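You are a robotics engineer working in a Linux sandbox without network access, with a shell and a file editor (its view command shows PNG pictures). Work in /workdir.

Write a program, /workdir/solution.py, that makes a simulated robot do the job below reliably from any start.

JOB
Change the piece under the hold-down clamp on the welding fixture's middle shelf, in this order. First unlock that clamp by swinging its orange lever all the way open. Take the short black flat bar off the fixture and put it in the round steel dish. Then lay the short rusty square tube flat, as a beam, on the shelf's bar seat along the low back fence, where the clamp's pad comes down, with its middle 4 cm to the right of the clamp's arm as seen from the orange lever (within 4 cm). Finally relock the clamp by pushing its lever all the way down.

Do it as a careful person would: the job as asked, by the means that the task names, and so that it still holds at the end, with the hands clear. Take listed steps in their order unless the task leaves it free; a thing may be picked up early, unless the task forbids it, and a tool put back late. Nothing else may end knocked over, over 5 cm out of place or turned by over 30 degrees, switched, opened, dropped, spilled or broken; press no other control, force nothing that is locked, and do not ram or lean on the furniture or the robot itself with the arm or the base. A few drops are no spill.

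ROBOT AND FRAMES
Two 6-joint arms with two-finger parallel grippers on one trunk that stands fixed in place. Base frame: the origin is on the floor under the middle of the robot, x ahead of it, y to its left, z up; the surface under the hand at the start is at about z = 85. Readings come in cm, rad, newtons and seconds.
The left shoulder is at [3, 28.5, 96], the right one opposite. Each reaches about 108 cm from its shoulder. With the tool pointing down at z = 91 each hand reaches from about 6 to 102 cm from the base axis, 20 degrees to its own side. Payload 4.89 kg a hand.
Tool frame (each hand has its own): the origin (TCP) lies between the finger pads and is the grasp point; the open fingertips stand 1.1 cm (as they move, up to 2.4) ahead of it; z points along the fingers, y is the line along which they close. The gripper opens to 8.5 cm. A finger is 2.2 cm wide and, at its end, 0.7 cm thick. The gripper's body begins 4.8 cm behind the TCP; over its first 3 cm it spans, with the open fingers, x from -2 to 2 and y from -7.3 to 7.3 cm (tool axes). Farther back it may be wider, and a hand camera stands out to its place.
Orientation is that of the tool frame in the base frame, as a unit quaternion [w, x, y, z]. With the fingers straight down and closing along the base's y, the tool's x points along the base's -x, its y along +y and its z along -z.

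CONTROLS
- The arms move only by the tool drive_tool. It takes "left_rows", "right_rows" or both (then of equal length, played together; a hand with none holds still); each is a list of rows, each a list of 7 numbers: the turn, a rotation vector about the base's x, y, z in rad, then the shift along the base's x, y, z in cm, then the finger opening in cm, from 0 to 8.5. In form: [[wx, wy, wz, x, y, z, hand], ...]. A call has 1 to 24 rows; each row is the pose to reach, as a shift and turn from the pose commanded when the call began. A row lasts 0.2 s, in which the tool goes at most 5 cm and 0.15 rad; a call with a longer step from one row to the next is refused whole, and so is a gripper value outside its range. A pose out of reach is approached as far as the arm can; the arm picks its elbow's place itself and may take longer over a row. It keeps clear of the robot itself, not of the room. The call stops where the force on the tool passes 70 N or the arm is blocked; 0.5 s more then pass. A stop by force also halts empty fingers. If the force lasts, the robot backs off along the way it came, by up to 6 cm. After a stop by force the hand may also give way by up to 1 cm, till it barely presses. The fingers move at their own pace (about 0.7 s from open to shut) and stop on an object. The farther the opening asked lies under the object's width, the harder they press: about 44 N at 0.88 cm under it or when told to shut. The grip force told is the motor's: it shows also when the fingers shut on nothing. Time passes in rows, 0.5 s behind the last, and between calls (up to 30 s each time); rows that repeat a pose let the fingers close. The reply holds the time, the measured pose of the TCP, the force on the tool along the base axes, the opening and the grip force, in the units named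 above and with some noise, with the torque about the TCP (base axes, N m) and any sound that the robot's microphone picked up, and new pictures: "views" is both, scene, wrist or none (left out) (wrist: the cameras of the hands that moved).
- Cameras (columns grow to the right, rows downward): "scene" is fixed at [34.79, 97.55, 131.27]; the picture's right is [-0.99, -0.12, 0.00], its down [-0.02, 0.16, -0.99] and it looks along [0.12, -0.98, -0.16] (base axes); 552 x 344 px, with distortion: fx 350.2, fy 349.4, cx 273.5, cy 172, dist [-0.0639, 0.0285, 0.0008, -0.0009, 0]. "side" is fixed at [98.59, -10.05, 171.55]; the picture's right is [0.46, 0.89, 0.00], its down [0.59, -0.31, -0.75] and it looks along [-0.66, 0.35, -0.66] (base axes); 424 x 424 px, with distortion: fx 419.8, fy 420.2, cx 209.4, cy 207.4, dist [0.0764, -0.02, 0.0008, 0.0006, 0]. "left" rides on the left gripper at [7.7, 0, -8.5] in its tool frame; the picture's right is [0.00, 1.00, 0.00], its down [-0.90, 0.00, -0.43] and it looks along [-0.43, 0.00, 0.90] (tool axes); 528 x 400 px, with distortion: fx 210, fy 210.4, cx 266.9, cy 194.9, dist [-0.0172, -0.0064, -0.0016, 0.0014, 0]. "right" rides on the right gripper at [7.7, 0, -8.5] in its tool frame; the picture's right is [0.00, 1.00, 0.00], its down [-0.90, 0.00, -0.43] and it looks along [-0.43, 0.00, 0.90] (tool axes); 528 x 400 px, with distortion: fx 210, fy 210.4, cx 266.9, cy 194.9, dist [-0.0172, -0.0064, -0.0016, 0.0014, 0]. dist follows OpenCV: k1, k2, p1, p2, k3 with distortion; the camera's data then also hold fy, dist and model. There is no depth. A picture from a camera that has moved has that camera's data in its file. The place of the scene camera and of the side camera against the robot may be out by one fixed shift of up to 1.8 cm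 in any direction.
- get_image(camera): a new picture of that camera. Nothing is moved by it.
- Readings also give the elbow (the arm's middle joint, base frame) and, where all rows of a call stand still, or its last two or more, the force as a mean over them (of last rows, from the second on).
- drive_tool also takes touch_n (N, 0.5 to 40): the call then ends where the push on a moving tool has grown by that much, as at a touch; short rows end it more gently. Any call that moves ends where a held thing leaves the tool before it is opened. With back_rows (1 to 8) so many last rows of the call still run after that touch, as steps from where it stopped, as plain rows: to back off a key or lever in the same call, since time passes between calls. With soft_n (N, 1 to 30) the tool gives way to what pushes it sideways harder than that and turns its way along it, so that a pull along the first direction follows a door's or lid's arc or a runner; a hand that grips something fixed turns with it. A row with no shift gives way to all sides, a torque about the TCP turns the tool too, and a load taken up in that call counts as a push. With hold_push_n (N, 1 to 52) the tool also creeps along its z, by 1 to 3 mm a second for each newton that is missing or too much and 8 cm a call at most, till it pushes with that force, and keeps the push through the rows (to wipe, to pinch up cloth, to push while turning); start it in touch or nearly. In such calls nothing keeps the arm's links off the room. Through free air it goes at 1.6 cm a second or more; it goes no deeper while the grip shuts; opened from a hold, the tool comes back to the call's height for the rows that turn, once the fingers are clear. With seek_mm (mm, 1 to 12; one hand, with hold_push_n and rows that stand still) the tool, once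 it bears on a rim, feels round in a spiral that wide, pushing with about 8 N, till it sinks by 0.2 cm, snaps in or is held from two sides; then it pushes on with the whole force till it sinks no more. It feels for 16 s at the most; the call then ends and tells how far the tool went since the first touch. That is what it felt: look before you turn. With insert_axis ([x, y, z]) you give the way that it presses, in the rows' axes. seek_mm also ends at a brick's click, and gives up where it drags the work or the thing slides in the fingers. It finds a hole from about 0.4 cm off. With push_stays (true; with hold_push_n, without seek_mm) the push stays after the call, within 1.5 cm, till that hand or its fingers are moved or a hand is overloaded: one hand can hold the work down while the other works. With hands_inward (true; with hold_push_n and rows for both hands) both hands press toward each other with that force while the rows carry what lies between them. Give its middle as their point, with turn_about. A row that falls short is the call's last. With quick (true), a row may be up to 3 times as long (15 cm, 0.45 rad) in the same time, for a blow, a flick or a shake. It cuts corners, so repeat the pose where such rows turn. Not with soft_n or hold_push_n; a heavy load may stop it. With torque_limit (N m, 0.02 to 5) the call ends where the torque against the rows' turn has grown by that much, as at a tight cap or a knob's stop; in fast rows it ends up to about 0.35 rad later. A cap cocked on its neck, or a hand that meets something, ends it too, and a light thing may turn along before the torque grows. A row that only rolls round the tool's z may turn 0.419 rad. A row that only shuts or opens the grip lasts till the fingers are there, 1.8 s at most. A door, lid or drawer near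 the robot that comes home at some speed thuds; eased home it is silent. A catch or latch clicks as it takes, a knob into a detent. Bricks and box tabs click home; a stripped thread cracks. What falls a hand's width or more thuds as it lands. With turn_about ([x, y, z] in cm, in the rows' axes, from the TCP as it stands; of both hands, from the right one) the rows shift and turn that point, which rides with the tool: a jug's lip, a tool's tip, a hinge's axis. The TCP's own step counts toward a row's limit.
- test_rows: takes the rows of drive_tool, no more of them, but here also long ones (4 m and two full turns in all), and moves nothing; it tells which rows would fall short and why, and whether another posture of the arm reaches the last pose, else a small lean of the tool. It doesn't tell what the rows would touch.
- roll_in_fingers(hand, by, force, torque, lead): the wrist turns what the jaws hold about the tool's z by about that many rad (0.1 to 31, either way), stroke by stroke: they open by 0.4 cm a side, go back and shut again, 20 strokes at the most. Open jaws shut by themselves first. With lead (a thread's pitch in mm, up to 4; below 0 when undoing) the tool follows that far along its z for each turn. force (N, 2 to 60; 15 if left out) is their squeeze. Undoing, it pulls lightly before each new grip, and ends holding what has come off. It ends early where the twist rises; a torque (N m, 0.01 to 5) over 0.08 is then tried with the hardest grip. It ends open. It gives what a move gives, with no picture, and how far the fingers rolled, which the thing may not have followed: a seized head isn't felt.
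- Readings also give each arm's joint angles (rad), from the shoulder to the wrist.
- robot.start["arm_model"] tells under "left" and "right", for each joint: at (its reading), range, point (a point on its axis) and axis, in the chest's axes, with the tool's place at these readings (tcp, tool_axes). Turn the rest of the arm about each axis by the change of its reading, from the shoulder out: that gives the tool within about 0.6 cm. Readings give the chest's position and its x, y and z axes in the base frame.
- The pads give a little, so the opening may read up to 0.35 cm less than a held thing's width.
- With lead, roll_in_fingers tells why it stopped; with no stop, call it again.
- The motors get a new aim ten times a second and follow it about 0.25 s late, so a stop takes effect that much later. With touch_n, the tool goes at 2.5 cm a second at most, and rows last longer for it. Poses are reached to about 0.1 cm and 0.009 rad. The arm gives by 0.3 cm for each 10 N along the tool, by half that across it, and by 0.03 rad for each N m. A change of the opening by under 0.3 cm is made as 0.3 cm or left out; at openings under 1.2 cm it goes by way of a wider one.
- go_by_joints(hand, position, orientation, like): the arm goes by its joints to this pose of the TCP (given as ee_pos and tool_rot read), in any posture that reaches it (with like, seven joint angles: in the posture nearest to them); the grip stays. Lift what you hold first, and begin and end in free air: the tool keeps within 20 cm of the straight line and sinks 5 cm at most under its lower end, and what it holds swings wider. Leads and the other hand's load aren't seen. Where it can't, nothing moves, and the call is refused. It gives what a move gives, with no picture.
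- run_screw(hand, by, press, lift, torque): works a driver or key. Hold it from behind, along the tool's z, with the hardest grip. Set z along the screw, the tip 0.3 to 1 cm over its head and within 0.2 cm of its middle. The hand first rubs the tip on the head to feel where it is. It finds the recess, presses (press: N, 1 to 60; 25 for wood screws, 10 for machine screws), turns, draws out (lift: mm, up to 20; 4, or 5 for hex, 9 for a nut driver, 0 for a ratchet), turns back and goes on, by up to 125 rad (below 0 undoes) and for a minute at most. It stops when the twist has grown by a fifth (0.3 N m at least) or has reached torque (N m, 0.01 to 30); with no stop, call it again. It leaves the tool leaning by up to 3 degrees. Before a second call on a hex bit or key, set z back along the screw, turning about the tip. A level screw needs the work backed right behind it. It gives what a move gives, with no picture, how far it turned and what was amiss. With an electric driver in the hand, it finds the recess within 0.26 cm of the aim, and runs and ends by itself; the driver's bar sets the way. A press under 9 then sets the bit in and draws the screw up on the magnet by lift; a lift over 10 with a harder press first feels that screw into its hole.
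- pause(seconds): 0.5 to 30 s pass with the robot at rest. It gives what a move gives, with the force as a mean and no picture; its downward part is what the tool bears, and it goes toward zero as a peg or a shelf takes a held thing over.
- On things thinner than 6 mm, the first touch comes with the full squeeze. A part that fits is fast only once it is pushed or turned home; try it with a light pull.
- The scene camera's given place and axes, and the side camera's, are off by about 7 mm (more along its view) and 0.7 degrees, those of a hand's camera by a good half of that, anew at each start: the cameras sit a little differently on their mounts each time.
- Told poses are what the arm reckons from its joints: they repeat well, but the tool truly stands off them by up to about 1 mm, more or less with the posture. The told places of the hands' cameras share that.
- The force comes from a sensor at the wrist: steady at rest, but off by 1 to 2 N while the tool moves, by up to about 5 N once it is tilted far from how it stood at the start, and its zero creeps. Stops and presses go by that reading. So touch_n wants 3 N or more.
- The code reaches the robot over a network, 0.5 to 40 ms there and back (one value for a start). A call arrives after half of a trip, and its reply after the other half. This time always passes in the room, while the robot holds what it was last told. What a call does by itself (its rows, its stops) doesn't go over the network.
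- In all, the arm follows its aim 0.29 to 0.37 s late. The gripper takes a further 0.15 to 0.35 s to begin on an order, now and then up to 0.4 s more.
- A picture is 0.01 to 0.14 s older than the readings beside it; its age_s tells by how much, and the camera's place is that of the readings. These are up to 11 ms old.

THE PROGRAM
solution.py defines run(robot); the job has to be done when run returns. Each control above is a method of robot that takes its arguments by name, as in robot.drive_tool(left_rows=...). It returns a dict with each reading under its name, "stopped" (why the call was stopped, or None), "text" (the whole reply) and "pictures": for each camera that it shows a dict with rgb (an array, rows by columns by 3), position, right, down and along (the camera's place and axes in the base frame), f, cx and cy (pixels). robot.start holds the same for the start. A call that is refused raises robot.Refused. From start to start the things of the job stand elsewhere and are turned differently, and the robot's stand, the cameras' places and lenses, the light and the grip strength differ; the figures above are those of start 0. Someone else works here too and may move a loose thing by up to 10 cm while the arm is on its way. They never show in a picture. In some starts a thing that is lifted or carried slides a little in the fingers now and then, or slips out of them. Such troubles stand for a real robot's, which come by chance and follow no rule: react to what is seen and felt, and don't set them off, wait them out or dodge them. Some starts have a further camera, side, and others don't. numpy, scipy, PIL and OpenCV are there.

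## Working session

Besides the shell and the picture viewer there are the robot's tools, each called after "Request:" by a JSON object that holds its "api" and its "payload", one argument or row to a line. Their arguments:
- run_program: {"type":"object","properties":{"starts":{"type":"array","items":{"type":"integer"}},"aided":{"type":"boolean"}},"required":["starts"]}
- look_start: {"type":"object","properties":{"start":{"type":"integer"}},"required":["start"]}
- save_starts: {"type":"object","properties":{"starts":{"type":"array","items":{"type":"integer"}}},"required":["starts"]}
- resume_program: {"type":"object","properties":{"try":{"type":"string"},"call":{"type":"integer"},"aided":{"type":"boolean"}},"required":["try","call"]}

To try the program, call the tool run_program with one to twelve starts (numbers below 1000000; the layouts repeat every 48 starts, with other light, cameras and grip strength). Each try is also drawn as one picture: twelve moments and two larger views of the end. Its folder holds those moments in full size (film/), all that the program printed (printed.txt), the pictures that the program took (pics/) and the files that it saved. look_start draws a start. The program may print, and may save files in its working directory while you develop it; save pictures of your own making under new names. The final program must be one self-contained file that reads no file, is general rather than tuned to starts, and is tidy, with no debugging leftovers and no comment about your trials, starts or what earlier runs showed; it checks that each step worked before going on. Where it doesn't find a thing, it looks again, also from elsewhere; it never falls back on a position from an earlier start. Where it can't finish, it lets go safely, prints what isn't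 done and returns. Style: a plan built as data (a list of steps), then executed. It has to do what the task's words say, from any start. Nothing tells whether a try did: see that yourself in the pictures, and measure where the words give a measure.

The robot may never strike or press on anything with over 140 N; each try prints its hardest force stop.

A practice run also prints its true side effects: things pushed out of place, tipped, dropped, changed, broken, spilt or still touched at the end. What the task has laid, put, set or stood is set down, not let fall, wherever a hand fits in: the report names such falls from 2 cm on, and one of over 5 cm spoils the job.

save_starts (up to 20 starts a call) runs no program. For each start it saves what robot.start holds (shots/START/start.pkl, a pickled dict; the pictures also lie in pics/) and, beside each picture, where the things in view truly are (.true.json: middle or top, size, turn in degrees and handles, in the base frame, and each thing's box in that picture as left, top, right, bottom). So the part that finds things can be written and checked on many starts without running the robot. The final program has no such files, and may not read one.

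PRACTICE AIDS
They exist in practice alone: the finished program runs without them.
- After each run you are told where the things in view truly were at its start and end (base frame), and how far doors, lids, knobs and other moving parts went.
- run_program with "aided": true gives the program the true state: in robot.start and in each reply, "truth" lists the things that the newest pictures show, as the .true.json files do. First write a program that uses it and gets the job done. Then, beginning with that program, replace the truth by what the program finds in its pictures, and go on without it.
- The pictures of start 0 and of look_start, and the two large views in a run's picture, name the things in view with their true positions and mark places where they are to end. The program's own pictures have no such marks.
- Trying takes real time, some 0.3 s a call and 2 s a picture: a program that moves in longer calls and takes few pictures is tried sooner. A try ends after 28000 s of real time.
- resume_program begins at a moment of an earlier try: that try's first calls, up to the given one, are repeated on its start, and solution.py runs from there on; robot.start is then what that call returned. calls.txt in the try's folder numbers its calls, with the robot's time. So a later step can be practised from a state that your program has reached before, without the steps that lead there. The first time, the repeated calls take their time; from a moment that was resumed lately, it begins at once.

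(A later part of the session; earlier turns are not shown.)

```bash
cd /workdir; wc -l dev/parts/*; cat dev/parts/f_job*
```

```text
   138 dev/parts/a_head.py
   425 dev/parts/b_arm.py
    90 dev/parts/c_view.py
   402 dev/parts/c_vision.py
   279 dev/parts/d_moves.py
   159 dev/parts/e_eyes.py
   342 dev/parts/f_job.py
    33 dev/parts/z_check.py
    18 dev/parts/z_drop.py
    69 dev/parts/z_log.py
    41 dev/parts/z_oracle.py
    15 dev/parts/z_resume.py
    15 dev/parts/z_x.py
  2026 total


# ------------------------------------------------------------------ the job

class Cell:
    """The robot at the fixture, and what it can do there."""

    def __init__(self, robot):
        self.room = Room([Arm(robot, "left"), Arm(robot, "right")])
        self.eyes, self.planner = Eyes(robot, self.room), Planner(self.room)
        self.attempts = 0       # how often it was tried to set down the piece in the hand

    # ---- the lever

    def lever_grip(self, angle, tilt):
        return (self.room.clamp @ turn("y", angle) @ shift(-10.5, 0, HANDLE_MIDDLE[2])
                @ turn("y", -tilt) @ DOWN @ shift(z=-0.3))

    def choose_lever_grip(self):
        """The arm, and the hand's tilt against the lever, that leave most room all through the swing."""
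        options = []
        for (extra, arm), tilt in itertools.product(enumerate(self.room.arms), range(48, 91, 6)):
            ends = [self.lever_grip(angle, tilt) @ shift(z=-7) for angle in (LEVER_SHUT, LEVER_OPEN)]
            arc = [self.lever_grip(angle, tilt) for angle in np.linspace(LEVER_SHUT - 5, LEVER_OPEN + 5, 9)]
            free = self.room.free_along(arm, ends[:1] + arc + ends[1:], opening=4.0, boxes=FIXTURE_BOXES)
            if free > BODY_SPACE:
                options.append((10 * extra + 0.05 * abs(tilt - 60) - min(free, 2.0), tilt, arm))
        if not options:
            raise Trouble("the lever is out of reach")
        _, tilt, arm = min(options, key=lambda option: option[0])
        return arm, tilt

    def swing_lever(self, goal):
        """Grips the orange handle and takes it round its pivot until it bears on its stop."""
        room = self.room
        start, (arm, tilt) = room.lever, self.choose_lever_grip()
        onward = 1 if goal == LEVER_OPEN else -1

        def arc(first, last):
            return lambda shares: np.array([self.lever_grip(first + share * (last - first), tilt)
                                            for share in shares])

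        room.travel(arm, self.lever_grip(start, tilt) @ shift(z=-7), opening=4.0)
        room.lever = None
        try:
            if arm.feel(self.lever_grip(start, tilt)):
                raise Trouble("the hand touched something on its way to the lever")
            arm.set_fingers(0.0)
            if abs(arm.width - HANDLE_SIZE[1]) > 0.5:
                raise Trouble("the fingers did not close on the lever")
            near = goal - 4 * onward
            if (near - start) * onward > 0 and arm.feel_along(arc(start, near), 40.0, 0.5):
                raise Trouble("the lever is too stiff to go on")
            arm.feel_along(arc(near, goal + 6 * onward), 12.0, 0.1)
        finally:
            arm.set_fingers(4.0)
            arm.feel(arm.aim @ shift(z=-7), 15.0)

    def lever_is(self, goal):
        return self.eyes.lever_angle() == goal

    # ---- the pieces

    def take(self, piece, move):
        """Closes the fingers on a piece; returns the piece as last seen."""
        room, arm, hold = self.room, move.arm, move.hold
        way = self.planner.way_in(piece.pose @ hold.grip, loaded=False)
        room.travel(arm, way[0], opening=hold.width + TAKING_GAP)
        if way[0][2, 2] < -0.5:
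            score, seen = find_piece([arm.look()], piece, room, reach=6)
            if score > CLEAR:
                self.eyes.note(piece, seen)
            if score < FAINT or gap(seen.pose, piece.pose)[0] > 1.0 or gap(seen.pose, piece.pose)[1] > 8:
                raise Trouble(f"the {piece.name} is not where it was")
            piece, way = seen, self.planner.way_in(seen.pose @ hold.grip, loaded=False)
            arm.glide(way[0])
        try:
            if any(arm.feel(pose) for pose in way[1:]):
                raise Trouble(f"the hand touched something on its way to the {piece.name}")
            arm.set_fingers(0.0)
            if not hold.width - 0.45 < arm.width < hold.width + 0.3:
                raise Trouble(f"the fingers did not close squarely on the {piece.name}")
        except Trouble:
            self.let_go(arm, hold.width + TAKING_GAP, way[-1])
            raise
        return piece

    def let_go(self, arm, opening, tool):
        """Opens the fingers and draws the empty hand out from its place at a piece."""
        arm.load = None
        arm.set_fingers(opening)
        for pose in self.planner.way_out(arm, tool, loaded=False):
            arm.feel(pose, 15.0)

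    def push(self, piece, push):
        """Pushes a piece along the shelf with the shut fingers."""
        arm, (above, behind, pushed, backed_off, clear) = push
        self.room.travel(arm, above, opening=0.0)
        if arm.feel(behind):
            arm.feel(above, 15.0)
            raise Trouble(f"the hand touched something on its way to the {piece.name}")
        arm.feel(pushed, 15.0, 0.3)
        way = (arm.pose - behind)[:3, 3]
        moved = way * (1 - PUSH_RUN_UP / max(np.linalg.norm(way), PUSH_RUN_UP))
        self.eyes.note(piece, piece._replace(pose=shift(*moved) @ piece.pose))
        short = shift(*(arm.pose - pushed)[:3, 3])
        for pose in (backed_off, clear):
            arm.feel(short @ pose, 15.0)

    def drag(self, piece, drag):
        """Bears on a piece with the shut fingers and slides it over what it lies on."""
        arm, (above, on, dragged, clear) = drag
        self.room.travel(arm, above, opening=0.0)
        if arm.feel(shift(z=1.8) @ on) or not arm.feel(shift(z=-0.7) @ on, 5.0, 0.12):
            arm.feel(above, 15.0)
            raise Trouble(f"the fingers did not come to bear on the {piece.name}")
        start = arm.pose
        arm.rub((dragged - on)[:2, 3], 20.0)
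        self.eyes.note(piece, piece._replace(pose=shift(*(arm.pose - start)[:2, 3]) @ piece.pose))
        arm.feel(shift(*(clear - dragged)[:3, 3]) @ arm.aim, 30.0)

    def lift(self, piece, move):
        arm = move.arm
        piece = self.take(piece, move)
        self.eyes.note(piece, None)
        arm.load, self.attempts = piece._replace(pose=np.linalg.inv(move.hold.grip)), 0
        self.draw_out(arm, piece.pose @ move.hold.grip)

    def draw_out(self, arm, tool):
        """Takes the hand out from a piece's place: with the piece, or straight back if that has slipped."""
        name, way = arm.load.name, self.planner.way_out(arm, tool, loaded=True)
        caught = self.still_holds(arm) and any(arm.feel(pose, 25.0) for pose in way)
        if not self.still_holds(arm):
            arm.feel(arm.aim @ shift(z=-5), 15.0)
            raise Trouble(f"the {name} has to be taken again")
        if caught:
            raise Trouble(f"the {name} caught on something")

    def set_down(self, move):
        """Carries the piece in the hand to its spot and lowers it until it is borne."""
        room, planner, arm, spot = self.room, self.planner, move.arm, move.spot
        name, self.attempts = arm.load.name, self.attempts + 1
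        room.travel(arm, planner.way_in(spot @ np.linalg.inv(arm.load.pose), loaded=True)[0])
        view = arm.look()
        arm.load = fit_held(view, arm.load)
        if room.in_dish(spot):
            before, room.dish = room.dish, find_dish([view], room)
            if room.dish is None or gap(before, room.dish)[0] > 1.0:
                raise Trouble("the dish is not where it was")
            spot = room.dish @ relative(before, spot)
        tool = spot @ np.linalg.inv(arm.load.pose)
        way = planner.way_in(tool, loaded=True)
        aside = room.clamp[:3, 0] * (-0.6 if room.on_shelf(spot) else 0.0)
        try:
            if any(arm.feel(pose) for pose in way[:-1]):
                if self.attempts < 5:       # if that happens everywhere, it is the piece that hangs down
                    raise Trouble(f"the {name} touched something on its way down")
            elif not any(arm.feel(shift(*aside + (0, 0, z)) @ tool, 5.0, 0.12) for z in (0.5, -2.2)):
                raise Trouble(f"nothing bears the {name} where it should lie")
            if room.in_dish(spot) and arm.pose[2, 3] > tool[2, 3] + 1.2 and self.attempts == 1:
                raise Trouble(f"the {name} seems to bear on the dish's rim")
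            if room.on_shelf(spot):
                backed = room.local(spot)[1, 3] > FENCE_RIGHT       # if not, it would swivel round the fence's end
                arm.glide(shift(z=0.15) @ arm.aim)
                arm.feel(shift(*-aside * (1.7 if backed else 1.15)) @ arm.aim, 5.0, 0.1)
                arm.glide(shift(*0.15 * aside - (0, 0, 0.1)) @ arm.aim)
        except Trouble:
            self.draw_out(arm, tool)
            raise
        self.eyes.note(arm.load, arm.load._replace(pose=arm.pose @ arm.load.pose))
        self.let_go(arm, move.hold.width + LEAVING_GAP, arm.aim)

    def still_holds(self, arm):
        if arm.load is not None:
            arm.play([arm.aim] * 3)
            if arm.width < self.planner.hold_of(arm.load).width - 0.6:
                print(f"The {arm.load.name} slipped out of the {arm.side} hand.")
                arm.load = None
        return arm.load is not None

    def holder(self):
        """The arm that holds a piece, if any does."""
        return next((arm for arm in self.room.arms if self.still_holds(arm)), None)

    def unload(self, arm, spots_for):
        """Sets the held piece down on one of its spots; on the table if it cannot get there in this grip.

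        If it has turned so that the fingertips stand out below it, these come to bear instead.
        """
        planner = self.planner
        held, hold = arm.load._replace(pose=arm.pose @ arm.load.pose), planner.hold_of(arm.load)
        choices = [(spots_for, 0.0), (spots_for, 0.4)] if self.attempts < 3 else []
        for spots, rise in choices + [(planner.table_spots, rise) for rise in (0.0, 0.5, 1.2)]:
            raised = [(cost, shift(z=rise) @ pose) for cost, pose in spots(held)]
            move = raised and planner.best_spot(arm, held, hold, raised, arm.pose)
            if move:
                return self.set_down(move)
        raise Trouble(f"there is no place to set the {held.name} down")

    def bring(self, name, spots_for, push_for):
        """Makes the next move that takes a piece toward its goal: a push, a carry or a drag."""
        planner, arm, piece = self.planner, self.holder(), self.room.pieces.get(name)
        if arm is not None:
            return self.unload(arm, spots_for)
        if piece is None:
            raise Trouble(f"the {name} has to be found again")
        self.eyes.tried.append(piece)
        spots = spots_for(piece)
        move = planner.best_move(piece, spots)
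        step = push_for(piece, move) if self.room.on_shelf(piece.pose) else 0.0
        push = np.linalg.norm(step) > 0.5 and planner.best_push(piece, step)
        if push:
            return self.push(piece, push)
        move = move or planner.best_relay(piece, spots)
        if move:
            self.lift(piece, move)
            return self.set_down(move)
        drag = planner.best_drag(piece)
        if drag is None:
            raise Trouble(f"no hand can get at the {name} where it lies")
        return self.drag(piece, drag)

    def over_the_edge(self, piece, move):
        """A piece that no hand can get at is pushed so far that its end stands out over the shelf's side."""
        way = 0.0 if move else max(self.room.local(piece.pose)[1, 3] - SHELF_RIGHT - 1.55, 0.0)
        return way * lengthwise(piece, -self.room.clamp[:3, 1])

    # ---- the bar

    def bring_bar(self):
        if self.room.dish is None:
            self.eyes.locate_dish()
        self.bring(BAR.name, self.planner.dish_spots, self.over_the_edge)

    def bar_in_dish(self):
        bar = None if self.holder() else self.eyes.locate(BAR)
        return bar is not None and self.room.in_dish(bar.pose)

    # ---- the tube

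    def seat_error(self, tube, slack=1.0):
        """How far the tube is from its place along the fence; None unless it lies flat along it."""
        error = relative(self.planner.seat(TUBE), tube.pose)
        along_fence = max(np.abs(error[1:3, 3])) < 0.6 * slack and abs(error[0, 0]) > np.cos(np.radians(5 * slack))
        return error[0, 3] if along_fence else None

    def along_the_fence(self, tube, move):
        """A tube that lies along the fence is pushed the rest of its way, and so that this straightens it."""
        error = self.seat_error(tube, slack=1.0 if move else 3.0 - self.planner.whim())
        if error is None:
            return self.over_the_edge(tube, move)
        across, along = self.room.clamp[:3, 0], -error * self.room.clamp[:3, 1]
        skew = PUSH_PIVOT * TUBE.size[0] * lengthwise(tube, along) @ across
        step = along * (1 + PUSH_SLACK / max(abs(error), 0.1)) + across * np.clip(skew, -abs(error) / 3, abs(error) / 3)
        return step * (abs(error) > 0.8)

    def bring_tube(self):
        self.bring(TUBE.name, self.planner.seat_spots, self.along_the_fence)

    def tube_seated(self, slack=1.0):
        """Less error is allowed to the right, where the tube's end would leave the clamp's pad.

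        The more tries it has taken, the more of the job's own tolerance is used.
        """
        tube, slack = None if self.holder() else self.eyes.locate(TUBE), slack + self.planner.doubt / 8
        error = None if tube is None else self.seat_error(tube, slack)
        return error is not None and -0.9 < error / slack < 1.4

    # ---- the end

    def all_in_place(self):
        """The shut clamp hides a part of the tube, whose place can then be judged only roughly."""
        return self.tube_seated(slack=3.0) and self.bar_in_dish()

    def withdraw(self):
        for arm in self.room.arms:
            self.room.travel(arm, arm.home)

    def withdrawn(self):
        return all(gap(arm.pose, arm.home)[0] < 2 for arm in self.room.arms)

    def give_up(self):
        """Sets down whatever is held and takes the hands away, as far as that can be done."""
        for arm in self.room.arms:
            for _ in range(3):
                try:
                    if self.still_holds(arm):
                        self.unload(arm, self.planner.table_spots)
                    self.room.travel(arm, arm.home)
                    break
                except Trouble as trouble:
                    print(f"While withdrawing: {trouble}.")


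# A step acts until it is seen to be done; if its tries run out, the plan goes on from the step named in back.
Step = namedtuple("Step", "what act done tries back", defaults=[None])

PLAN = [
    Step("find the fixture", lambda cell: cell.eyes.find_fixture(), lambda cell: cell.eyes.measured, 4),
    Step("unlock the middle clamp", lambda cell: cell.swing_lever(LEVER_OPEN),
         lambda cell: cell.lever_is(LEVER_OPEN), 4),
    Step("put the flat bar in the dish", Cell.bring_bar, Cell.bar_in_dish, 20),
    Step("lay the tube on the bar seat", Cell.bring_tube, Cell.tube_seated, 20),
    Step("relock the middle clamp", lambda cell: cell.swing_lever(LEVER_SHUT),
         lambda cell: cell.lever_is(LEVER_SHUT), 2, back="unlock the middle clamp"),
    Step("see that both pieces are still in place", None, Cell.all_in_place, 0, back="unlock the middle clamp"),
    Step("take the hands away", Cell.withdraw, Cell.withdrawn, 2),
]
SETBACKS = 2        # how often the plan may go back


def carry_out(cell, step):
    """Checks whether the step is done, and acts while it is not and tries are left."""
    cell.planner.doubt = 0.0
    for left in range(step.tries, -1, -1):
        try:
            if step.done(cell):
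                return True
            if left:
                step.act(cell)
                cell.planner.doubt += 0.15
        except Trouble as trouble:
            print(f"Trying to {step.what}: {trouble}.")
            cell.planner.doubt += 0.4
    return False


def run(robot):
    cell, names = Cell(robot), [step.what for step in PLAN]
    index, setbacks = 0, 0
    while index < len(PLAN):
        step = PLAN[index]
        if carry_out(cell, step):
            print(f"Done: {step.what}.")
            index += 1
        elif step.back and setbacks < SETBACKS:
            print(f"Could not {step.what}; going back to {step.back}.")
            index, setbacks = names.index(step.back), setbacks + 1
        else:
            cell.give_up()
            print(f"Not done: {'; '.join(names[index:])}.")
            return
```

```bash
cd /workdir; grep -v "route\|look" runs/052_start1192/log.txt | sed -n '148,300p' | cut -c1-200
```

```text
    travel [233] left at [-51.95  34.14  14.92] err [0.01 0.   0.02] F [-0.1 -0.7 -0.7] w 8.53 z [-0. -0. -1.] clk 576.2
    travel [235] right at [  4.09 -19.77  -2.98] err [-0.04  0.01  0.03] F [-1.   0.4  0.5] w 0.0 z [ 0.82  0.51 -0.26] clk 583.9
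    feel False [236] right at [  9.03 -16.73  -4.57] err [-0.01 -0.03 -0.01] F [-0.69  1.28 -0.13] w 0.0
    feel False [237] right at [  8.04 -11.9   -4.55] err [0.02 0.02 0.01] F [-0.16  0.71 -0.94] w 0.0
    feel False [238] right at [  8.27 -13.09  -4.59] err [-0.02 -0.02 -0.04] F [-0.16  1.75  0.32] w 0.0
    feel False [239] right at [  3.4  -16.13  -3.  ] err [ 0.01  0.03 -0.  ] F [-0.08  0.53 -0.2 ] w 0.0
    travel [241] right at [-52.05 -61.88  14.92] err [ 0.03 -0.02  0.02] F [ 0.3  0.9 -0.4] w 0.0 z [-0.    0.01 -1.  ] clk 605.5
    travel [243] left at [-3.38 -8.38  1.56] err [-0.01 -0.04 -0.05] F [ 2.   0.6 -0.3] w 8.53 z [ 0.81  0.35 -0.47] clk 613.6
    PUSH square tube [ 8.9  -3.71 -5.55] [ 0.16 -2.88  0.  ] ('left', 'z', array([ 0.53, -0.81, -0.26]), 'x', array([-0.14,  0.22, -0.97]))
    fingers 0.0 [246] left at [-3.38 -8.37  1.57] err [-0.01 -0.03 -0.04] F [ 1.85  0.8  -0.25] w 0.0 ff 28.0
    travel [250] left at [ 4.5  11.57 -2.59] err [-0.02  0.05  0.04] F [ 1.8 -0.2 -0.1] w 0.0 z [ 0.53 -0.81 -0.27] clk 635.3
    feel False [251] left at [ 7.69  6.72 -4.16] err [0.01 0.06 0.02] F [ 2.31  0.39 -0.59] w 0.0
    feel False [252] left at [ 7.97  1.87 -4.15] err [0.02 0.09 0.03] F [ 2.2   0.68 -0.34] w 0.0
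    feel False [253] left at [ 7.91  3.09 -4.18] err [ 0.01  0.02 -0.03] F [ 1.96 -0.27 -0.74] w 0.0
    feel False [254] left at [ 4.73  8.03 -2.6 ] err [-0.01  0.11 -0.  ] F [ 2.41 -0.3  -0.67] w 0.0
    fingers 8.5 [262] left at [ 1.71 -6.11  7.18] err [0. 0. 0.] F [ 0.89 -0.53 -0.63] w 8.53 ff 0.0
    travel [262] left at [ 1.71 -6.11  7.18] err [0. 0. 0.] F [ 0.89 -0.53 -0.63] w 8.53 z [ 0.49  0.   -0.87] clk 670.1
    LIFT square tube [ 9.22 -6.44 -5.55] right grip [ 4.5  -0.    1.57] z [-0.34  0.   -0.94] spot [10.32 -6.6  -5.39]
    travel [266] left at [-51.92  34.1   14.88] err [ 0.04 -0.04 -0.02] F [-0.1 -0.5 -0.3] w 8.53 z [-0. -0. -1.] clk 681.4
    fingers 4.7 [270] right at [  2.25 -13.99  -5.55] err [0. 0. 0.] F [-0.77  0.28 -0.29] w 4.72 ff 0.0
    travel [270] right at [  2.25 -13.99  -5.55] err [0. 0. 0.] F [-0.77  0.28 -0.29] w 4.72 z [0.93 0.38 0.  ] clk 692.1
    feel False [271] right at [  7.78 -10.96  -5.6 ] err [-0.02  0.02 -0.05] F [-0.81  0.24  0.44] w 4.72
    fingers 0.0 [273] right at [  7.78 -10.96  -5.62] err [-0.02  0.02 -0.07] F [-0.94 -0.01  0.28] w 2.52 ff 34.5
    feel False [275] right at [  7.11 -11.99  -3.55] err [ 0. -0.  0.] F [-0.41  0.34 -2.06] w 2.52
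    feel False [276] right at [  1.36 -15.48  -3.12] err [ 0.05  0.   -0.07] F [ 0.2   0.61 -1.83] w 2.52
    travel [278] right at [  2.18 -15.65  -2.64] err [-0.09 -0.05  0.03] F [-0.2  0.4 -2.4] w 2.52 z [ 0.93  0.34 -0.13] clk 708.5
    feel False [280] right at [  1.72 -15.58  -2.58] err [-0.03  0.02  0.02] F [-0.16  0.57 -2.25] w 2.52
    feel False [281] right at [  7.52 -12.1   -3.05] err [-0.02 -0.    0.05] F [-0.22  0.31 -1.08] w 2.52
    feel False [282] right at [  7.56 -11.1   -4.57] err [-0.08 -0.    0.03] F [-0.44  0.52 -0.81] w 2.52
      [283] stop: stopped in row 10 (right hand): touch [] F [-0.2, 0.4, 1.4] at [  7.59 -11.09  -5.28]
    feel True [283] right at [  7.59 -11.09  -5.28] err [0. 0. 0.] F [-0.2  0.4  1.4] w 2.52
    feel False [285] right at [  8.24 -11.11  -5.21] err [-0.04 -0.02 -0.08] F [-1.04  1.02 -1.05] w 2.52
    fingers 3.5 [288] right at [  8.17 -11.1   -5.26] err [0. 0. 0.] F [-0.2   0.66  0.74] w 3.49 ff 0.0
    feel False [289] right at [  2.73 -14.08  -5.21] err [0.04 0.02 0.02] F [-0.1   0.82 -0.35] w 3.49
    travel [291] right at [-52.11 -61.86  14.85] err [-0.03  0.   -0.05] F [ 0.4  0.4 -0.5] w 3.49 z [-0. -0. -1.] clk 740.9
    travel [293] left at [-4.22 -7.74  8.99] err [ 0.   -0.03  0.03] F [ 1.7  0.4 -0.5] w 8.53 z [ 0.7   0.   -0.71] clk 749.3
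    LIFT square tube [ 9.77 -6.63 -5.55] right grip [ 5.   -0.    1.58] z [-0.45  0.   -0.89] spot [10.32 -6.6  -5.39]
    travel [296] left at [-51.95  34.14  14.85] err [ 0.01  0.   -0.05] F [-0.2 -0.2 -0.8] w 8.53 z [ 0.  0. -1.] clk 757.4
    fingers 4.7 [300] right at [  2.45 -14.57  -5.51] err [0. 0. 0.] F [-0.26  1.01 -0.45] w 4.68 ff 0.1
    travel [300] right at [  2.45 -14.57  -5.51] err [0. 0. 0.] F [-0.26  1.01 -0.45] w 4.68 z [ 0.91  0.41 -0.  ] clk 768.0
    feel False [301] right at [  7.97 -11.49  -5.52] err [0.02 0.05 0.03] F [-0.83  0.8   0.18] w 4.68
    fingers 0.0 [303] right at [  7.98 -11.5   -5.56] err [ 0.03  0.04 -0.01] F [-0.7   0.87  0.34] w 2.56 ff 35.4
    feel False [305] right at [  7.32 -12.52  -3.6 ] err [ 0.07  0.02 -0.05] F [-0.25  1.16 -1.75] w 2.56
    feel False [306] right at [  1.48 -16.07  -3.02] err [ 0.03 -0.03  0.03] F [-0.76  1.59 -1.63] w 2.52
    travel [308] right at [  2.19 -16.08  -2.73] err [-0.07  0.02 -0.06] F [-1.1  0.9 -1.8] w 2.52 z [ 0.88  0.45 -0.12] clk 784.7
    feel False [310] right at [  1.87 -15.87  -2.68] err [ 0.01  0.06 -0.07] F [-0.49  0.26 -1.61] w 2.52
    feel False [311] right at [  7.66 -12.42  -3.16] err [ 0.    0.01 -0.05] F [-0.85  0.51 -1.51] w 2.52
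    feel False [312] right at [  7.76 -11.4   -4.63] err [ 0.    0.03 -0.02] F [-0.87  0.61 -0.83] w 2.52
      [313] stop: stopped in row 9 (right hand): touch [] F [-0.8, 0.6, 1.4] at [  7.74 -11.43  -5.29]
    feel True [313] right at [  7.74 -11.43  -5.29] err [0. 0. 0.] F [-0.8  0.6  1.4] w 2.52
    feel False [315] right at [  8.48 -11.36  -5.21] err [ 0.05  0.07 -0.07] F [-0.46  0.82 -1.72] w 2.52
    fingers 3.5 [318] right at [  8.37 -11.36  -5.23] err [0. 0. 0.] F [-0.16  1.1  -0.56] w 3.49 ff 0.1
    feel False [319] right at [  2.79 -14.48  -5.22] err [-0.05 -0.04  0.02] F [-0.01  0.86 -0.15] w 3.49
    travel [321] right at [-52.08 -61.84  14.87] err [ 0.    0.02 -0.03] F [ 0.1 -0.2 -0.9] w 3.49 z [ 0.01 -0.   -1.  ] clk 816.8
    travel [323] left at [-4.12 -7.65  9.  ] err [ 0.01 -0.01  0.01] F [ 1.1  0.5 -0.5] w 8.53 z [ 0.71  0.   -0.71] clk 825.2
    PUSH square tube [ 9.77 -6.45 -5.55] [0.36 2.75 0.  ] ('right', 'z', array([ 0.59,  0.77, -0.26]), 'x', array([-0.79,  0.61, -0.  ]))
    fingers 0.0 [326] right at [-52.07 -61.84  14.87] err [ 0.01  0.02 -0.03] F [ 0.63  0.32 -0.42] w 0.0 ff 27.8
    travel [328] left at [-51.99  34.13  14.84] err [-0.03 -0.01 -0.06] F [ 0.2  0.  -0.4] w 8.53 z [-0.  0. -1.] clk 836.3
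    travel [330] right at [  5.02 -21.62  -3.04] err [-0.    0.05 -0.03] F [-1.4  1.  -0.3] w 0.0 z [ 0.59  0.77 -0.26] clk 843.6
    feel False [331] right at [  8.55 -17.1   -4.54] err [ 0.   -0.03  0.02] F [-1.3   1.14  0.25] w 0.0
    feel False [332] right at [  9.18 -12.41  -4.59] err [-0.   -0.07 -0.03] F [-1.6   1.39 -1.34] w 0.0
    feel False [333] right at [  8.98 -13.63  -4.61] err [-0.04 -0.03 -0.02] F [-0.99  1.46 -1.39] w 0.0
    feel False [334] right at [  5.52 -18.21  -3.05] err [ 0.03 -0.01 -0.01] F [-1.17  1.33  0.07] w 0.0
    travel [336] right at [-52.14 -61.82  14.92] err [-0.06  0.04  0.02] F [ 0.9  0.9 -1. ] w 0.0 z [ 0.01  0.   -1.  ] clk 864.6
    travel [338] left at [-2.21 -8.34  1.64] err [0.05 0.08 0.06] F [ 1.7  0.8 -0.2] w 8.53 z [ 0.81  0.35 -0.47] clk 873.1
Done: lay the tube on the bar seat.
    travel [340] left at [-13.03  -4.8   14.78] err [-0.06  0.   -0.02] F [ 1.1  0.6 -0.4] w 8.53 z [ 0.47  0.34 -0.81] clk 876.2
    fingers 4.0 [343] left at [-13.01  -4.8   14.77] err [-0.04  0.   -0.03] F [ 1.23  0.38 -0.61] w 4.0 ff 0.0
    travel [344] left at [-10.33  -0.01  14.36] err [ 0.03 -0.01  0.03] F [ 0.8  0.  -0.8] w 4.0 z [ 0.34  0.   -0.94] clk 883.7
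    feel False [345] left at [-7.93 -0.09  7.82] err [ 0.03 -0.09  0.06] F [ 0.16  0.25 -0.41] w 4.0
    fingers 0.0 [347] left at [-7.94 -0.08  7.82] err [ 0.02 -0.08  0.06] F [ 0.04  0.74 -0.31] w 1.16 ff 34.7
    feel False [348] left at [-10.97  -0.1   -1.67] err [-0.01 -0.1   0.21] F [ 3.33 -0.19  4.4 ] w 1.16
      [349] stop: stopped in row 15 (left hand): touch [] F [3.2, 1.0, 1.4] at [-10.86  -0.08  -2.35]
    feel True [349] left at [-10.86  -0.08  -2.35] err [0. 0. 0.] F [3.2 1.  1.4] w 1.16
    fingers 4.0 [351] left at [-10.86   0.01  -2.4 ] err [0. 0. 0.] F [ 2.99  1.06 -0.14] w 4.0 ff 0.0
    feel False [352] left at [-17.7   -0.05  -1.16] err [ 0.06 -0.05  0.08] F [ 3.25  0.9  -0.4 ] w 4.0
    fingers 8.5 [356] left at [-13.02  -4.81  14.74] err [0. 0. 0.] F [ 0.43  0.48 -0.69] w 8.53 ff 0.0
    travel [356] left at [-13.02  -4.81  14.74] err [0. 0. 0.] F [ 0.43  0.48 -0.69] w 8.53 z [ 0.47  0.34 -0.82] clk 914.8
Done: relock the middle clamp.
    travel [358] left at [ 1.75 -4.98  6.66] err [0.05 0.02 0.01] F [ 0.7  0.3 -0.4] w 8.53 z [ 0.5   0.   -0.87] clk 918.0
    travel [361] left at [-23.76 -37.17 -14.75] err [-0.05 -0.01 -0.01] F [ 0.6  0.2 -0.4] w 8.53 z [ 0.26  0.   -0.97] clk 926.5
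Done: see that both pieces are still in place.
    travel [364] left at [-51.9   34.11  14.94] err [ 0.06 -0.03  0.04] F [-0.6 -0.6 -0.9] w 8.53 z [-0.  0. -1.] clk 936.7
    travel [365] right at [-52.13 -61.83  14.92] err [-0.05  0.03  0.02] F [ 0.   0.2 -0.3] w 0.0 z [ 0.01  0.   -1.  ] clk 937.8
Done: take the hands away.
clock 937.8 calls 365 cpu 87.4
```

```bash
cd /workdir; cat dev/parts/d_moves.py; cat dev/parts/a_head.py
```

```text
# ------------------------------------------------------------------ choosing how to move a piece

Hold = namedtuple("Hold", "cost grip width")        # grip: the tool's pose in the piece's frame
Move = namedtuple("Move", "cost arm hold spot")     # spot: the piece's pose at the end
Push = namedtuple("Push", "arm way")                # way: above, behind the piece, pushed, backed off, above
Drag = namedtuple("Drag", "arm way")                # way: above, on the piece, dragged, above

BODY_SPACE = 0.7                        # least space left round all of the arm but the fingers
TAKING_GAP, LEAVING_GAP = 2.2, 1.0      # how much wider than a piece the fingers open round it
SHELF_HAVEN = (8.5, -6.3, SHELF_TOP)    # the place on the shelf where a piece is easiest to take
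PUSH_RUN_UP, PUSH_SLACK = 2.0, 0.3      # a push begins so far off a piece, and moves it so much too little
PUSH_PIVOT = 0.7                        # pushed aside at one end, a piece turns about this share of its length


def make_hold(piece, end, roll, along, lean):
    """A grip along cm from the middle, leaning in over that end, the tips short of the far face."""
    width, depth = piece.size[1:] if roll % 180 == 0 else piece.size[:0:-1]
    angle, short = np.radians(lean), 1.3 if depth > 3 else 0.2
    rise = finger_reach(width) * np.cos(angle) + FINGER_HALF_WIDTH * abs(np.sin(angle)) + short - depth / 2
    grip = turn("z", end) @ turn("x", roll) @ shift(-along, 0, rise) @ turn("y", -lean) @ DOWN
    return Hold(0.6 * abs(along) + abs(lean) * (0.3 if depth < 2 else 0.08), grip, width)


def holds(piece):
    """The grips that will carry a piece, the firmest first.

    Near a bar's end, one on its faces may lean far, and one on its thin edges hardly at all.
    """
    found, flat = [], piece.size[1] > piece.size[2]
    for end, roll, along in itertools.product((0, 180), (0, 90, 180, 270), (0, 1.5, 2.5, 3, 3.5, 4, 4.5, 5, -3, -4.5)):
        leans = (0, 10, 20, 23, 27, -10, -20, -35)
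        if flat and abs(along) > 3:
            leans = leans + (32, 38, 45, 55) * (along > 0) if roll % 180 else (0, 10, -10)
        found += [make_hold(piece, end, roll, along, lean) for lean in leans]
    return sorted(found, key=lambda hold: hold.cost)


def ways_to_lie(piece, place, yaws, lean=50):
    """Spots (cost, pose) for a piece on a place; a bar may be left leaning on a long edge, to tip flat."""
    width, height = piece.size[1:]
    poses = [(0.0, shift(z=height / 2))]
    if width > height:
        poses += [(1.0, shift(y=-side * width / 4) @ turn("x", side * lean) @ shift(0, side * width / 2, height / 2))
                  for side in (-1, 1)]
    return [(cost, place @ turn("z", yaw) @ pose @ turn("x", roll))
            for cost, pose in poses for yaw in yaws for roll in range(0, 360, 180 if width > height else 90)]


def fingertips(tool, way, height=3.0):
    """Points on the shut fingertips, up to a height over the lowest, and the one that leads along a way."""
    across = np.linspace(-1, 1, 9)
    points = apply(tool, list(itertools.product(FINGER_HALF_WIDTH * across, 0.7 * across, [finger_reach(0)])))
    points = points[points[:, 2] < points[:, 2].min() + height]
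    return points, np.average(points, axis=0, weights=np.exp(points @ way / 0.1))


class Planner:
    """Finds an arm, a grip and a place for the next move of a piece."""

    def __init__(self, room):
        self.room = room
        self.random = np.random.default_rng(0)
        self.doubt = 0.0        # grows with each failure, so that the same move is not tried for ever

    def whim(self, count=None):
        return self.random.uniform(0, self.doubt, count)

    @staticmethod
    def hold_of(load):
        """The grip in which a piece is held."""
        return Hold(0.0, np.linalg.inv(load.pose), np.abs(load.pose[1, :3]) @ load.size)

    def way_in(self, tool, loaded):
        """Tool poses from free air to the pose in which a piece is taken or left."""
        if not self.room.on_shelf(tool):
            near = shift(z=2.7) @ tool if loaded else tool @ shift(z=-2.7)
            return [shift(z=12 if loaded and self.room.over_dish(tool) else 6.3) @ near, near, tool]
        if tool[2, 2] > -0.5:
            steps = [(-6.5, -4.5, 2.5, 0), (-0.7, -1, 2, 0)] if loaded else [(-5.5, -3, 0, 0)]
        else:
            steps = [(-3.5, -6, 2.2, 10), (-0.7, -1, 2, 2)] if loaded else [(-0.5, -0.5, 6, 7), (0, 0, 1.5, 0)]
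        local = self.room.local(tool)
        return [self.room.clamp @ shift(*local[:3, 3] + (x, y, z)) @ turn("y", -tilt) @ shift(*-local[:3, 3]) @ local
                for x, y, z, tilt in steps] + [tool]

    def way_out(self, arm, tool, loaded):
        """The way in, backward from as far as the hand has come."""
        return [pose for pose in self.way_in(tool, loaded)[-2::-1] if gap(pose, tool)[0] > gap(arm.pose, tool)[0]]

    def room_for(self, arm, piece, tools, openings):
        """For tool poses at a piece: the free space round arm and wrist, or -100 if they will not do."""
        free = self.room.free_at(arm, tools, opening=max(openings), fingers=False, skip=piece.name)
        free[free < BODY_SPACE] = -100
        for opening in openings:
            left = np.flatnonzero(free > 0)
            free[left[self.room.free_at(arm, tools[left], opening=opening, skip=piece.name) < 0.03]] = -100
        return free

    def can_enter(self, arm, piece, hold, tool, opening):
        """Whether the hand can come and go there, both empty and with the piece."""
        load = piece._replace(pose=np.linalg.inv(hold.grip))
        for loaded, width, carried in ((False, opening, None), (True, hold.width, load)):
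            way = self.way_in(tool, loaded)
            if (self.room.free_along(arm, way, opening=width, skip=piece.name) < 0
                    or self.room.free_along(arm, way, opening=width, skip=piece.name, fingers=False) < BODY_SPACE
                    or self.room.free_at(arm, way[:1], opening=width, load=carried, skip=piece.name)[0] < BODY_SPACE):
                return False
        return True

    def best_spot(self, arm, piece, hold, spots, start):
        """The cheapest of the spots (cost, pose) to leave a piece on that is held so, or None."""
        costs, poses = np.array([cost for cost, _ in spots]), np.array([pose for _, pose in spots])
        tools = poses @ hold.grip
        free = self.room_for(arm, piece, tools, (hold.width, hold.width + LEAVING_GAP))
        way = np.linalg.norm((arm.linkage.stances(tools) - arm.linkage.stances(start[None])) * STANCE_WEIGHTS, axis=1)
        costs = costs + 0.02 * way + 0.5 * np.maximum(4 - free, 0) + self.whim(len(costs))
        for index in sorted(np.flatnonzero(free > 0), key=costs.__getitem__)[:6]:
            if self.can_enter(arm, piece, hold, tools[index], hold.width + LEAVING_GAP):
                return Move(costs[index], arm, hold, poses[index])
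        return None

    def best_move(self, piece, spots):
        """The cheapest way to carry a piece to one of the spots, or None."""
        best, choices = None, holds(piece)
        tools = np.array([piece.pose @ hold.grip for hold in choices])
        for arm, extra in zip(self.room.arms, (0.0, 3.0)):
            for width in {hold.width for hold in choices}:
                fitting = np.flatnonzero([hold.width == width for hold in choices] & (tools[:, 2, 2] < 0.1))
                free = self.room_for(arm, piece, tools[fitting], (width, width + TAKING_GAP))
                for index, space in zip(fitting[free > 0], free[free > 0]):
                    hold = choices[index]
                    cost = extra + hold.cost + 0.5 * max(4 - space, 0) + self.whim()
                    if best is not None and cost >= best.cost:
                        continue
                    move = self.best_spot(arm, piece, hold, spots, tools[index])
                    if (move is not None and (best is None or cost + move.cost < best.cost)
                            and self.can_enter(arm, piece, hold, tools[index], width + TAKING_GAP)):
                        best = move._replace(cost=cost + move.cost)
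        return best

    def best_push(self, piece, step):
        """A way for the shut fingers to push a piece's rear end by a level step, or by a part of it; or None."""
        distance = min(np.linalg.norm(step), 6.0)
        end = piece.pose[:3, 3] - lengthwise(piece, step) * piece.size[0] / 2
        low = corners(piece)[:, 2].min()
        frame = shift(*end[:2], low + 0.75 * (end[2] - low)) @ turn("z", np.degrees(np.arctan2(step[1], step[0])))
        stages = [(-PUSH_RUN_UP, 6), (-PUSH_RUN_UP, 0), (distance, 0), (distance - 1.2, 0), (distance - 1.2, 6)]
        costs, ways = [], []
        for yaw, dip, roll in itertools.product(range(-80, 81, 10), range(0, 76, 15), (0, 90, 180, 270)):
            tool = turn("z", yaw) @ turn("y", 90 + dip) @ turn("z", roll)
            points, lead = fingertips(tool, (1, 0, 0), 1.25 * (end[2] - low))
            tool = shift(-points[:, 0].max(), -lead[1], -points[:, 2].min()) @ tool
            ways.append([frame @ shift(x) @ tool @ shift(z=-back) for x, back in stages])
            costs.append(0.01 * abs(yaw) + 1.2 * (lead[2] - points[:, 2].min()))
        best = self.best_stroke(piece, np.array(ways), costs)
        return best and Push(*best)

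    def best_stroke(self, piece, ways, costs):
        """The arm, and the cheapest of some ways for its shut fingers at a piece that is free; or None."""
        ranked = []
        for arm, extra in zip(self.room.arms, (0.0, 10.0)):
            free = np.min([self.room_for(arm, piece, tools, [0.0]) for tools in ways.swapaxes(0, 1)], axis=0)
            ranked += [(extra + costs[index] - min(free[index], 3) + self.whim(), index, arm)
                       for index in np.flatnonzero(free > 0)]
        for _, index, arm in sorted(ranked, key=lambda entry: entry[0]):
            if self.room.free_along(arm, list(ways[index]), opening=0.0, skip=piece.name) > 0.1:
                return arm, ways[index]
        return None

    def dragged(self, piece, point, step):
        """Where a piece ends when a point of it is drawn along: it swivels past what its far part meets."""
        room, pose = self.room, piece.pose
        low = apply(np.linalg.inv(room.clamp), corners(piece))[:, 2].min()
        boxes = [box for box in room.boxes() if box[5] > low + 0.3 and box[5] != PLATE_TOP]
        others, balls = room.loose_balls(skip=piece.name), piece_balls(piece._replace(pose=np.eye(4)))
        swivels = np.array([turn("z", angle) for angle in (0, -4, 4, -8, 8)])

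        def space(poses):
            points = apply(poses, balls[:, :3])
            return (np.minimum(room.fixture_distance(points, boxes), ball_distance(points, others) - 0.5)
                    - balls[:, 3]).min(axis=-1)

        least, count = min(space(pose), 0) - 0.15, int(np.ceil(np.linalg.norm(step)))
        for index in range(count):
            poses = shift(*point + step * (index + 1) / count) @ swivels @ shift(*-point - step * index / count) @ pose
            free = space(poses) > least
            if not free.any():
                break
            pose = poses[free.argmax()]
        return pose

    def havens(self, piece):
        """Where to drag a piece: into the open, or the tube onto its seat, where the fence straightens it."""
        if not self.room.on_shelf(piece.pose):
            return self.free_places(piece)
        if piece.name == TUBE.name and abs(self.room.local(piece.pose)[0, 0]) < 0.25 + 0.3 * self.whim():
            return [self.seat(piece)]
        return [self.room.clamp @ shift(*SHELF_HAVEN)]

    def best_drag(self, piece):
        """A way for the shut fingers to bear on a piece's top and drag it to a better place; or None."""
        room, choices, on_shelf, havens = self.room, [], self.room.on_shelf(piece.pose), self.havens(piece)

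        def way_left(pose):
            return min(((haven - pose)[:3, 3] * (1, 1, 0) for haven in havens), key=np.linalg.norm)

        way, top = way_left(piece.pose), 0.5 / np.abs(piece.pose[2, :3] / piece.size).max()
        for along, angle in itertools.product((0, -2.5, 2.5, -4.8, 4.8), range(-80, 81, 20)):
            point = apply(piece.pose, [(along, 0, 0)])[0] + (0, 0, top)
            share = min(np.cos(np.radians(angle / 1.5)), 8 / (np.linalg.norm(way) + 0.1))
            step = turn("z", angle)[:3, :3] @ way * share
            gain = np.linalg.norm(way) - np.linalg.norm(way_left(self.dragged(piece, point, step)))
            ends = np.array([point, point + step])
            xs, ys, _ = apply(np.linalg.inv(room.clamp), ends).T
            if not on_shelf:        # off the base plate it tips down to the table
                ends[xs < PLATE_FRONT, 2] = TABLE_Z + 2 * top
            if gain > 0.5 and (ys.min() > SHELF_RIGHT or not on_shelf):     # off the shelf it would fall
                choices.append((3 * self.whim() - gain - 0.15 * (point - piece.pose[:3, 3]) @ step / 8, *ends))
        costs, tools = [], []
        for yaw, dip, roll in itertools.product(range(-90, 91, 15), (15, 22, 30, 45, 65, 90), (0, 90, 180, 270)):
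            tool = turn("z", yaw) @ turn("y", 90 + dip) @ turn("z", roll)
            points, lead = fingertips(tool, (0, 0, -1))
            tools.append(shift(-lead[0], -lead[1], -points[:, 2].min()) @ tool)
            costs.append(0.003 * abs(yaw) + 0.01 * (90 - dip))
        for _, *ends in sorted(choices, key=lambda choice: choice[0]):
            on = [shift(*end) @ np.array(tools) for end in ends]
            above = shift(z=2) @ on @ shift(z=-3)
            best = self.best_stroke(piece, np.stack([above[0], *on, above[1]], axis=1), costs)
            if best:
                return Drag(*best)
        return None

    def best_relay(self, piece, goal_spots):
        """A move to a place on the table from which the piece can go on to its goal, or None."""
        spots = self.table_spots(piece)
        for _ in range(10):
            move = self.best_move(piece, spots) if spots else None
            if move is None:
                return None
            flat = shift(*move.spot[:3, 3]) @ turn("z", heading(move.spot))
            if self.best_move(piece._replace(pose=resting(piece, flat, TABLE_Z)), goal_spots):
                return move
            spots = [(cost, pose) for cost, pose in spots
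                     if gap(pose, move.spot)[0] > 2 or abs(pose[:3, 0] @ move.spot[:3, 0]) < 0.9]
        return None

    def dish_spots(self, piece):
        return ways_to_lie(piece, self.room.dish @ shift(z=DISH_SEAT_Z), range(0, 360, 15), lean=58)

    def seat(self, piece, offset=TUBE_OFFSET):
        """The piece's pose on the seat, that far along the fence from the clamp's arm."""
        width, height = piece.size[1:]
        return self.room.clamp @ shift(FENCE_FACE - 0.17 - width / 2, offset, SHELF_TOP + height / 2) @ turn("z", 90)

    def seat_spots(self, piece):
        """On the seat, or short of it, to be pushed on; tipping the piece a little may give the arm more room."""
        spots = []
        for (cost, short), tip in itertools.product(((0.0, 0.0), (6.0, 2.6)), (-8, 0, 4, 8)):
            bulge = piece.size[2] / 2 * (np.cos(np.radians(tip)) + abs(np.sin(np.radians(tip))) - 1)
            place = self.seat(piece, TUBE_OFFSET - short) @ shift(0, bulge, bulge) @ turn("x", -tip)
            spots += [(cost + 0.12 * abs(tip) + 2.0 * (tip < 0), place @ turn("z", yaw) @ turn("x", roll))
                      for yaw in (0, 180) for roll in (0, 90, 180, 270)]
        return spots

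    def free_places(self, piece):
        """Places on the table with room all round, the best first."""
        others, found = self.room.loose_balls(skip=piece.name), []
        for x, y in itertools.product((-19, -14), range(-36, 25, 6)):
            place = self.room.clamp @ shift(x, y, TABLE_TOP)
            space = ball_distance(place[None, :3, 3], others)[0]
            if space > 10:
                found.append((0.3 * max(13 - space, 0) + 0.03 * abs(y + 12) + 0.1 * abs(x + 19), place))
        return [place for _, place in sorted(found, key=lambda entry: entry[0])]

    def table_spots(self, piece):
        return [(0.12 * rank + cost, pose) for rank, place in enumerate(self.free_places(piece)[:8])
                for cost, pose in ways_to_lie(piece, place, range(0, 360, 45))]
"""Change the piece under the hold-down clamp on the welding fixture's middle shelf.

The job is the list PLAN at the end of this file.  Lengths are in cm and angles in degrees,
joint angles excepted; a pose is a 4 x 4 matrix in the base frame.  The clamp's frame has its
origin on the lever's pivot, x along the clamp's arm, y to the left and z up.  A piece's frame
has its origin in the piece's middle and x along its length.
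"""
import copy
import itertools
from collections import namedtuple
from contextlib import suppress

import cv2
import numpy as np
from scipy import ndimage
from scipy.optimize import least_squares
from scipy.spatial.distance import cdist
from scipy.spatial.transform import Rotation

# ------------------------------------------------------------------ the shapes of things

Piece = namedtuple("Piece", "name size pose")
BAR = Piece("flat bar", np.array([12.0, 3.2, 1.2]), None)
TUBE = Piece("square tube", np.array([12.0, 2.5, 2.5]), None)

TABLE_Z = 85.0
HOLE_PITCH, HOLE_RADIUS = 5.0, 0.8
DISH_RIM, DISH_HEIGHT, DISH_FLOOR = 7.4, 4.2, 6.4
DISH_SEAT_Z = 2.0       # the bar is longer than the floor is wide and bears on the wall this high up

# In the clamp's frame.
TABLE_TOP, TABLE_FRONT, TABLE_RIGHT, TABLE_LEFT = -34.1, -30.0, -55.0, 45.0
PLATE_TOP, PLATE_FRONT = -32.9, 0.85
SHELF_TOP, SHELF_FRONT, SHELF_BACK, SHELF_RIGHT, SHELF_LEFT = -6.8, -5.55, 15.0, -8.15, 6.6
FENCE_FACE, FENCE_RIGHT, FENCE_LEFT, FENCE_TOP = 11.9, -4.7, 7.4, -1.75
HANDLE_MIDDLE, HANDLE_SIZE = np.array([-9.05, 0.0, -2.7]), np.array([6.6, 1.2, 2.0])
LEVER_SHUT, LEVER_OPEN = 0.0, 58.0
TUBE_OFFSET = -4.0

# Boxes as (x from, x to, y from, y to, z from, z to).
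FIXTURE_BOXES = [
    (-200, 200, -200, 200, -60, TABLE_TOP),
    (PLATE_FRONT - 0.2, 19, -43.3, 47.3, TABLE_TOP, PLATE_TOP),
    *((x - 1.25, x + 1.25, y - 1.25, y + 1.25, PLATE_TOP, -30.1)                # pins in the base plate
      for x, y in ((2.7, -16.3), (12.7, -11.3), (2.7, 23.7), (12.7, 18.7))),
    (2.7, 15, -2.9, 9.2, PLATE_TOP, -31.1),                                   # flanges on it
    (7, 20, -42, -30, PLATE_TOP, -31), (6.5, 20, 38.5, 50, PLATE_TOP, -31),
    (SHELF_FRONT, SHELF_BACK, SHELF_RIGHT - 0.5, SHELF_LEFT, -7.8, SHELF_TOP),
    (FENCE_FACE, 12.5, FENCE_RIGHT - 0.8, FENCE_LEFT, SHELF_TOP, FENCE_TOP),
    (-4.7, 3.3, -1.6, 1.6, SHELF_TOP, 1.0),                                 # the clamp's body
    (7, 12.5, -0.5, 5, TABLE_TOP, -7.8),                                    # the shelf's leg
    (-3.5, 23, -32.8, -20.2, -15.6, -14.2), (-3.9, 23, 20.5, 33.5, -15.6, -14.2),   # side shelves
    (8.5, 14, -29, -23.5, TABLE_TOP, -16), (8.5, 14, 25, 30.5, TABLE_TOP, -16),
    (9.5, 15, -40.5, -35, TABLE_TOP, 12), (9.5, 15, 40, 45.5, TABLE_TOP, 12),   # tall posts
    (7.5, 15, -50, -24, 11, 27), (7.5, 15, 26.5, 52, 11, 27),               # their heads
    (3.5, 8, -50, -24.5, 17, 22), (3, 8, 27, 52, 12.5, 22),                 # and clamps
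    (-29, -15, -71, -57.5, TABLE_TOP, -27), (0, 45, -68, -53, TABLE_TOP, -28),  # spare stock
]
# What would pass for a piece's edge, or hide a piece: on the table and the base plate, and on the shelf.
LOW_CLUTTER = FIXTURE_BOXES[2:] + [(PLATE_FRONT - 0.3, PLATE_FRONT + 0.3, -43, 47, TABLE_TOP, PLATE_TOP)]
SHELF_CLUTTER = [
    *((SHELF_FRONT, SHELF_BACK, y - 0.2, y + 0.2, -7.6, SHELF_TOP) for y in (SHELF_RIGHT, SHELF_LEFT)),
    (SHELF_FRONT - 0.2, SHELF_FRONT + 0.2, SHELF_RIGHT, SHELF_LEFT, -7.6, SHELF_TOP),
    (-5.2, 3, -2.5, 2.5, SHELF_TOP, -6.4), (-4.7, 3.3, -1, 1, SHELF_TOP, 0),
]
SHUT_CLAMP_BOXES = [(-12.4, -4, -0.7, 0.7, -3.8, -1.0), (1, 11.8, -1.2, 1.2, -4.5, 1.5)]
OPEN_CLAMP_BOXES = [(-10, -5.5, -0.7, 0.7, 4.5, 10), (-7.5, 0, -1.5, 1.5, -1, 5.5),
                    (-0.5, 4.5, -1.2, 1.2, -2, 9), (0, 7.5, -1.0, 1.0, 5, 9)]
MAST_BOXES = [(-12, 3, -5, 5, 60, 150), (-12, 10, -10, 10, 138, 162)]       # in the base frame


class Trouble(Exception):
    """Something did not go as meant; the step it happened in may be tried again."""


class NoWay(Trouble):
    """No free way was found for an arm, and it has not moved."""


# ------------------------------------------------------------------ poses

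def shift(x=0.0, y=0.0, z=0.0):
    pose = np.eye(4)
    pose[:3, 3] = x, y, z
    return pose


def turn(axis, degrees):
    pose = np.eye(4)
    pose[:3, :3] = Rotation.from_euler(axis, degrees, degrees=True).as_matrix()
    return pose


def apply(pose, points):
    """Points (n x 3) carried by one pose or by a stack of poses."""
    return np.asarray(points, float) @ np.swapaxes(pose[..., :3, :3], -1, -2) + pose[..., None, :3, 3]


def relative(frame, pose):
    return np.linalg.inv(frame) @ pose


def heading(pose):
    return np.degrees(np.arctan2(pose[1, 0], pose[0, 0]))


def gap(first, second):
    """Distance and angle between two poses, or between two stacks of them."""
    cosine = (np.sum(first[..., :3, :3] * second[..., :3, :3], axis=(-1, -2)) - 1) / 2
    return (np.linalg.norm(first[..., :3, 3] - second[..., :3, 3], axis=-1),
            np.degrees(np.arccos(np.clip(cosine, -1, 1))))


def between(first, second, shares):
    """Poses on the straight way from one pose to another."""
    shares = np.asarray(shares, float)[:, None]
    spin = Rotation.from_matrix(second[:3, :3] @ first[:3, :3].T).as_rotvec()
    poses = np.tile(np.eye(4), (len(shares), 1, 1))
    poses[:, :3, :3] = Rotation.from_rotvec(shares * spin).as_matrix() @ first[:3, :3]
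    poses[:, :3, 3] = first[:3, 3] + shares * (second[:3, 3] - first[:3, 3])
    return poses


def corners(piece):
    return apply(piece.pose, list(itertools.product(*zip(-piece.size / 2, piece.size / 2))))


def lengthwise(piece, way):
    """The direction of a piece's length that goes more with a way than against it."""
    return piece.pose[:3, 0] * np.copysign(1, piece.pose[:3, 0] @ way)


def resting(piece, pose, floor):
    """The pose, raised or lowered until the piece's lowest corner is at the height floor."""
    return shift(z=floor - corners(piece._replace(pose=pose))[:, 2].min()) @ pose


DOWN = turn("y", 180)       # fingers down, the camera looking ahead along x
```

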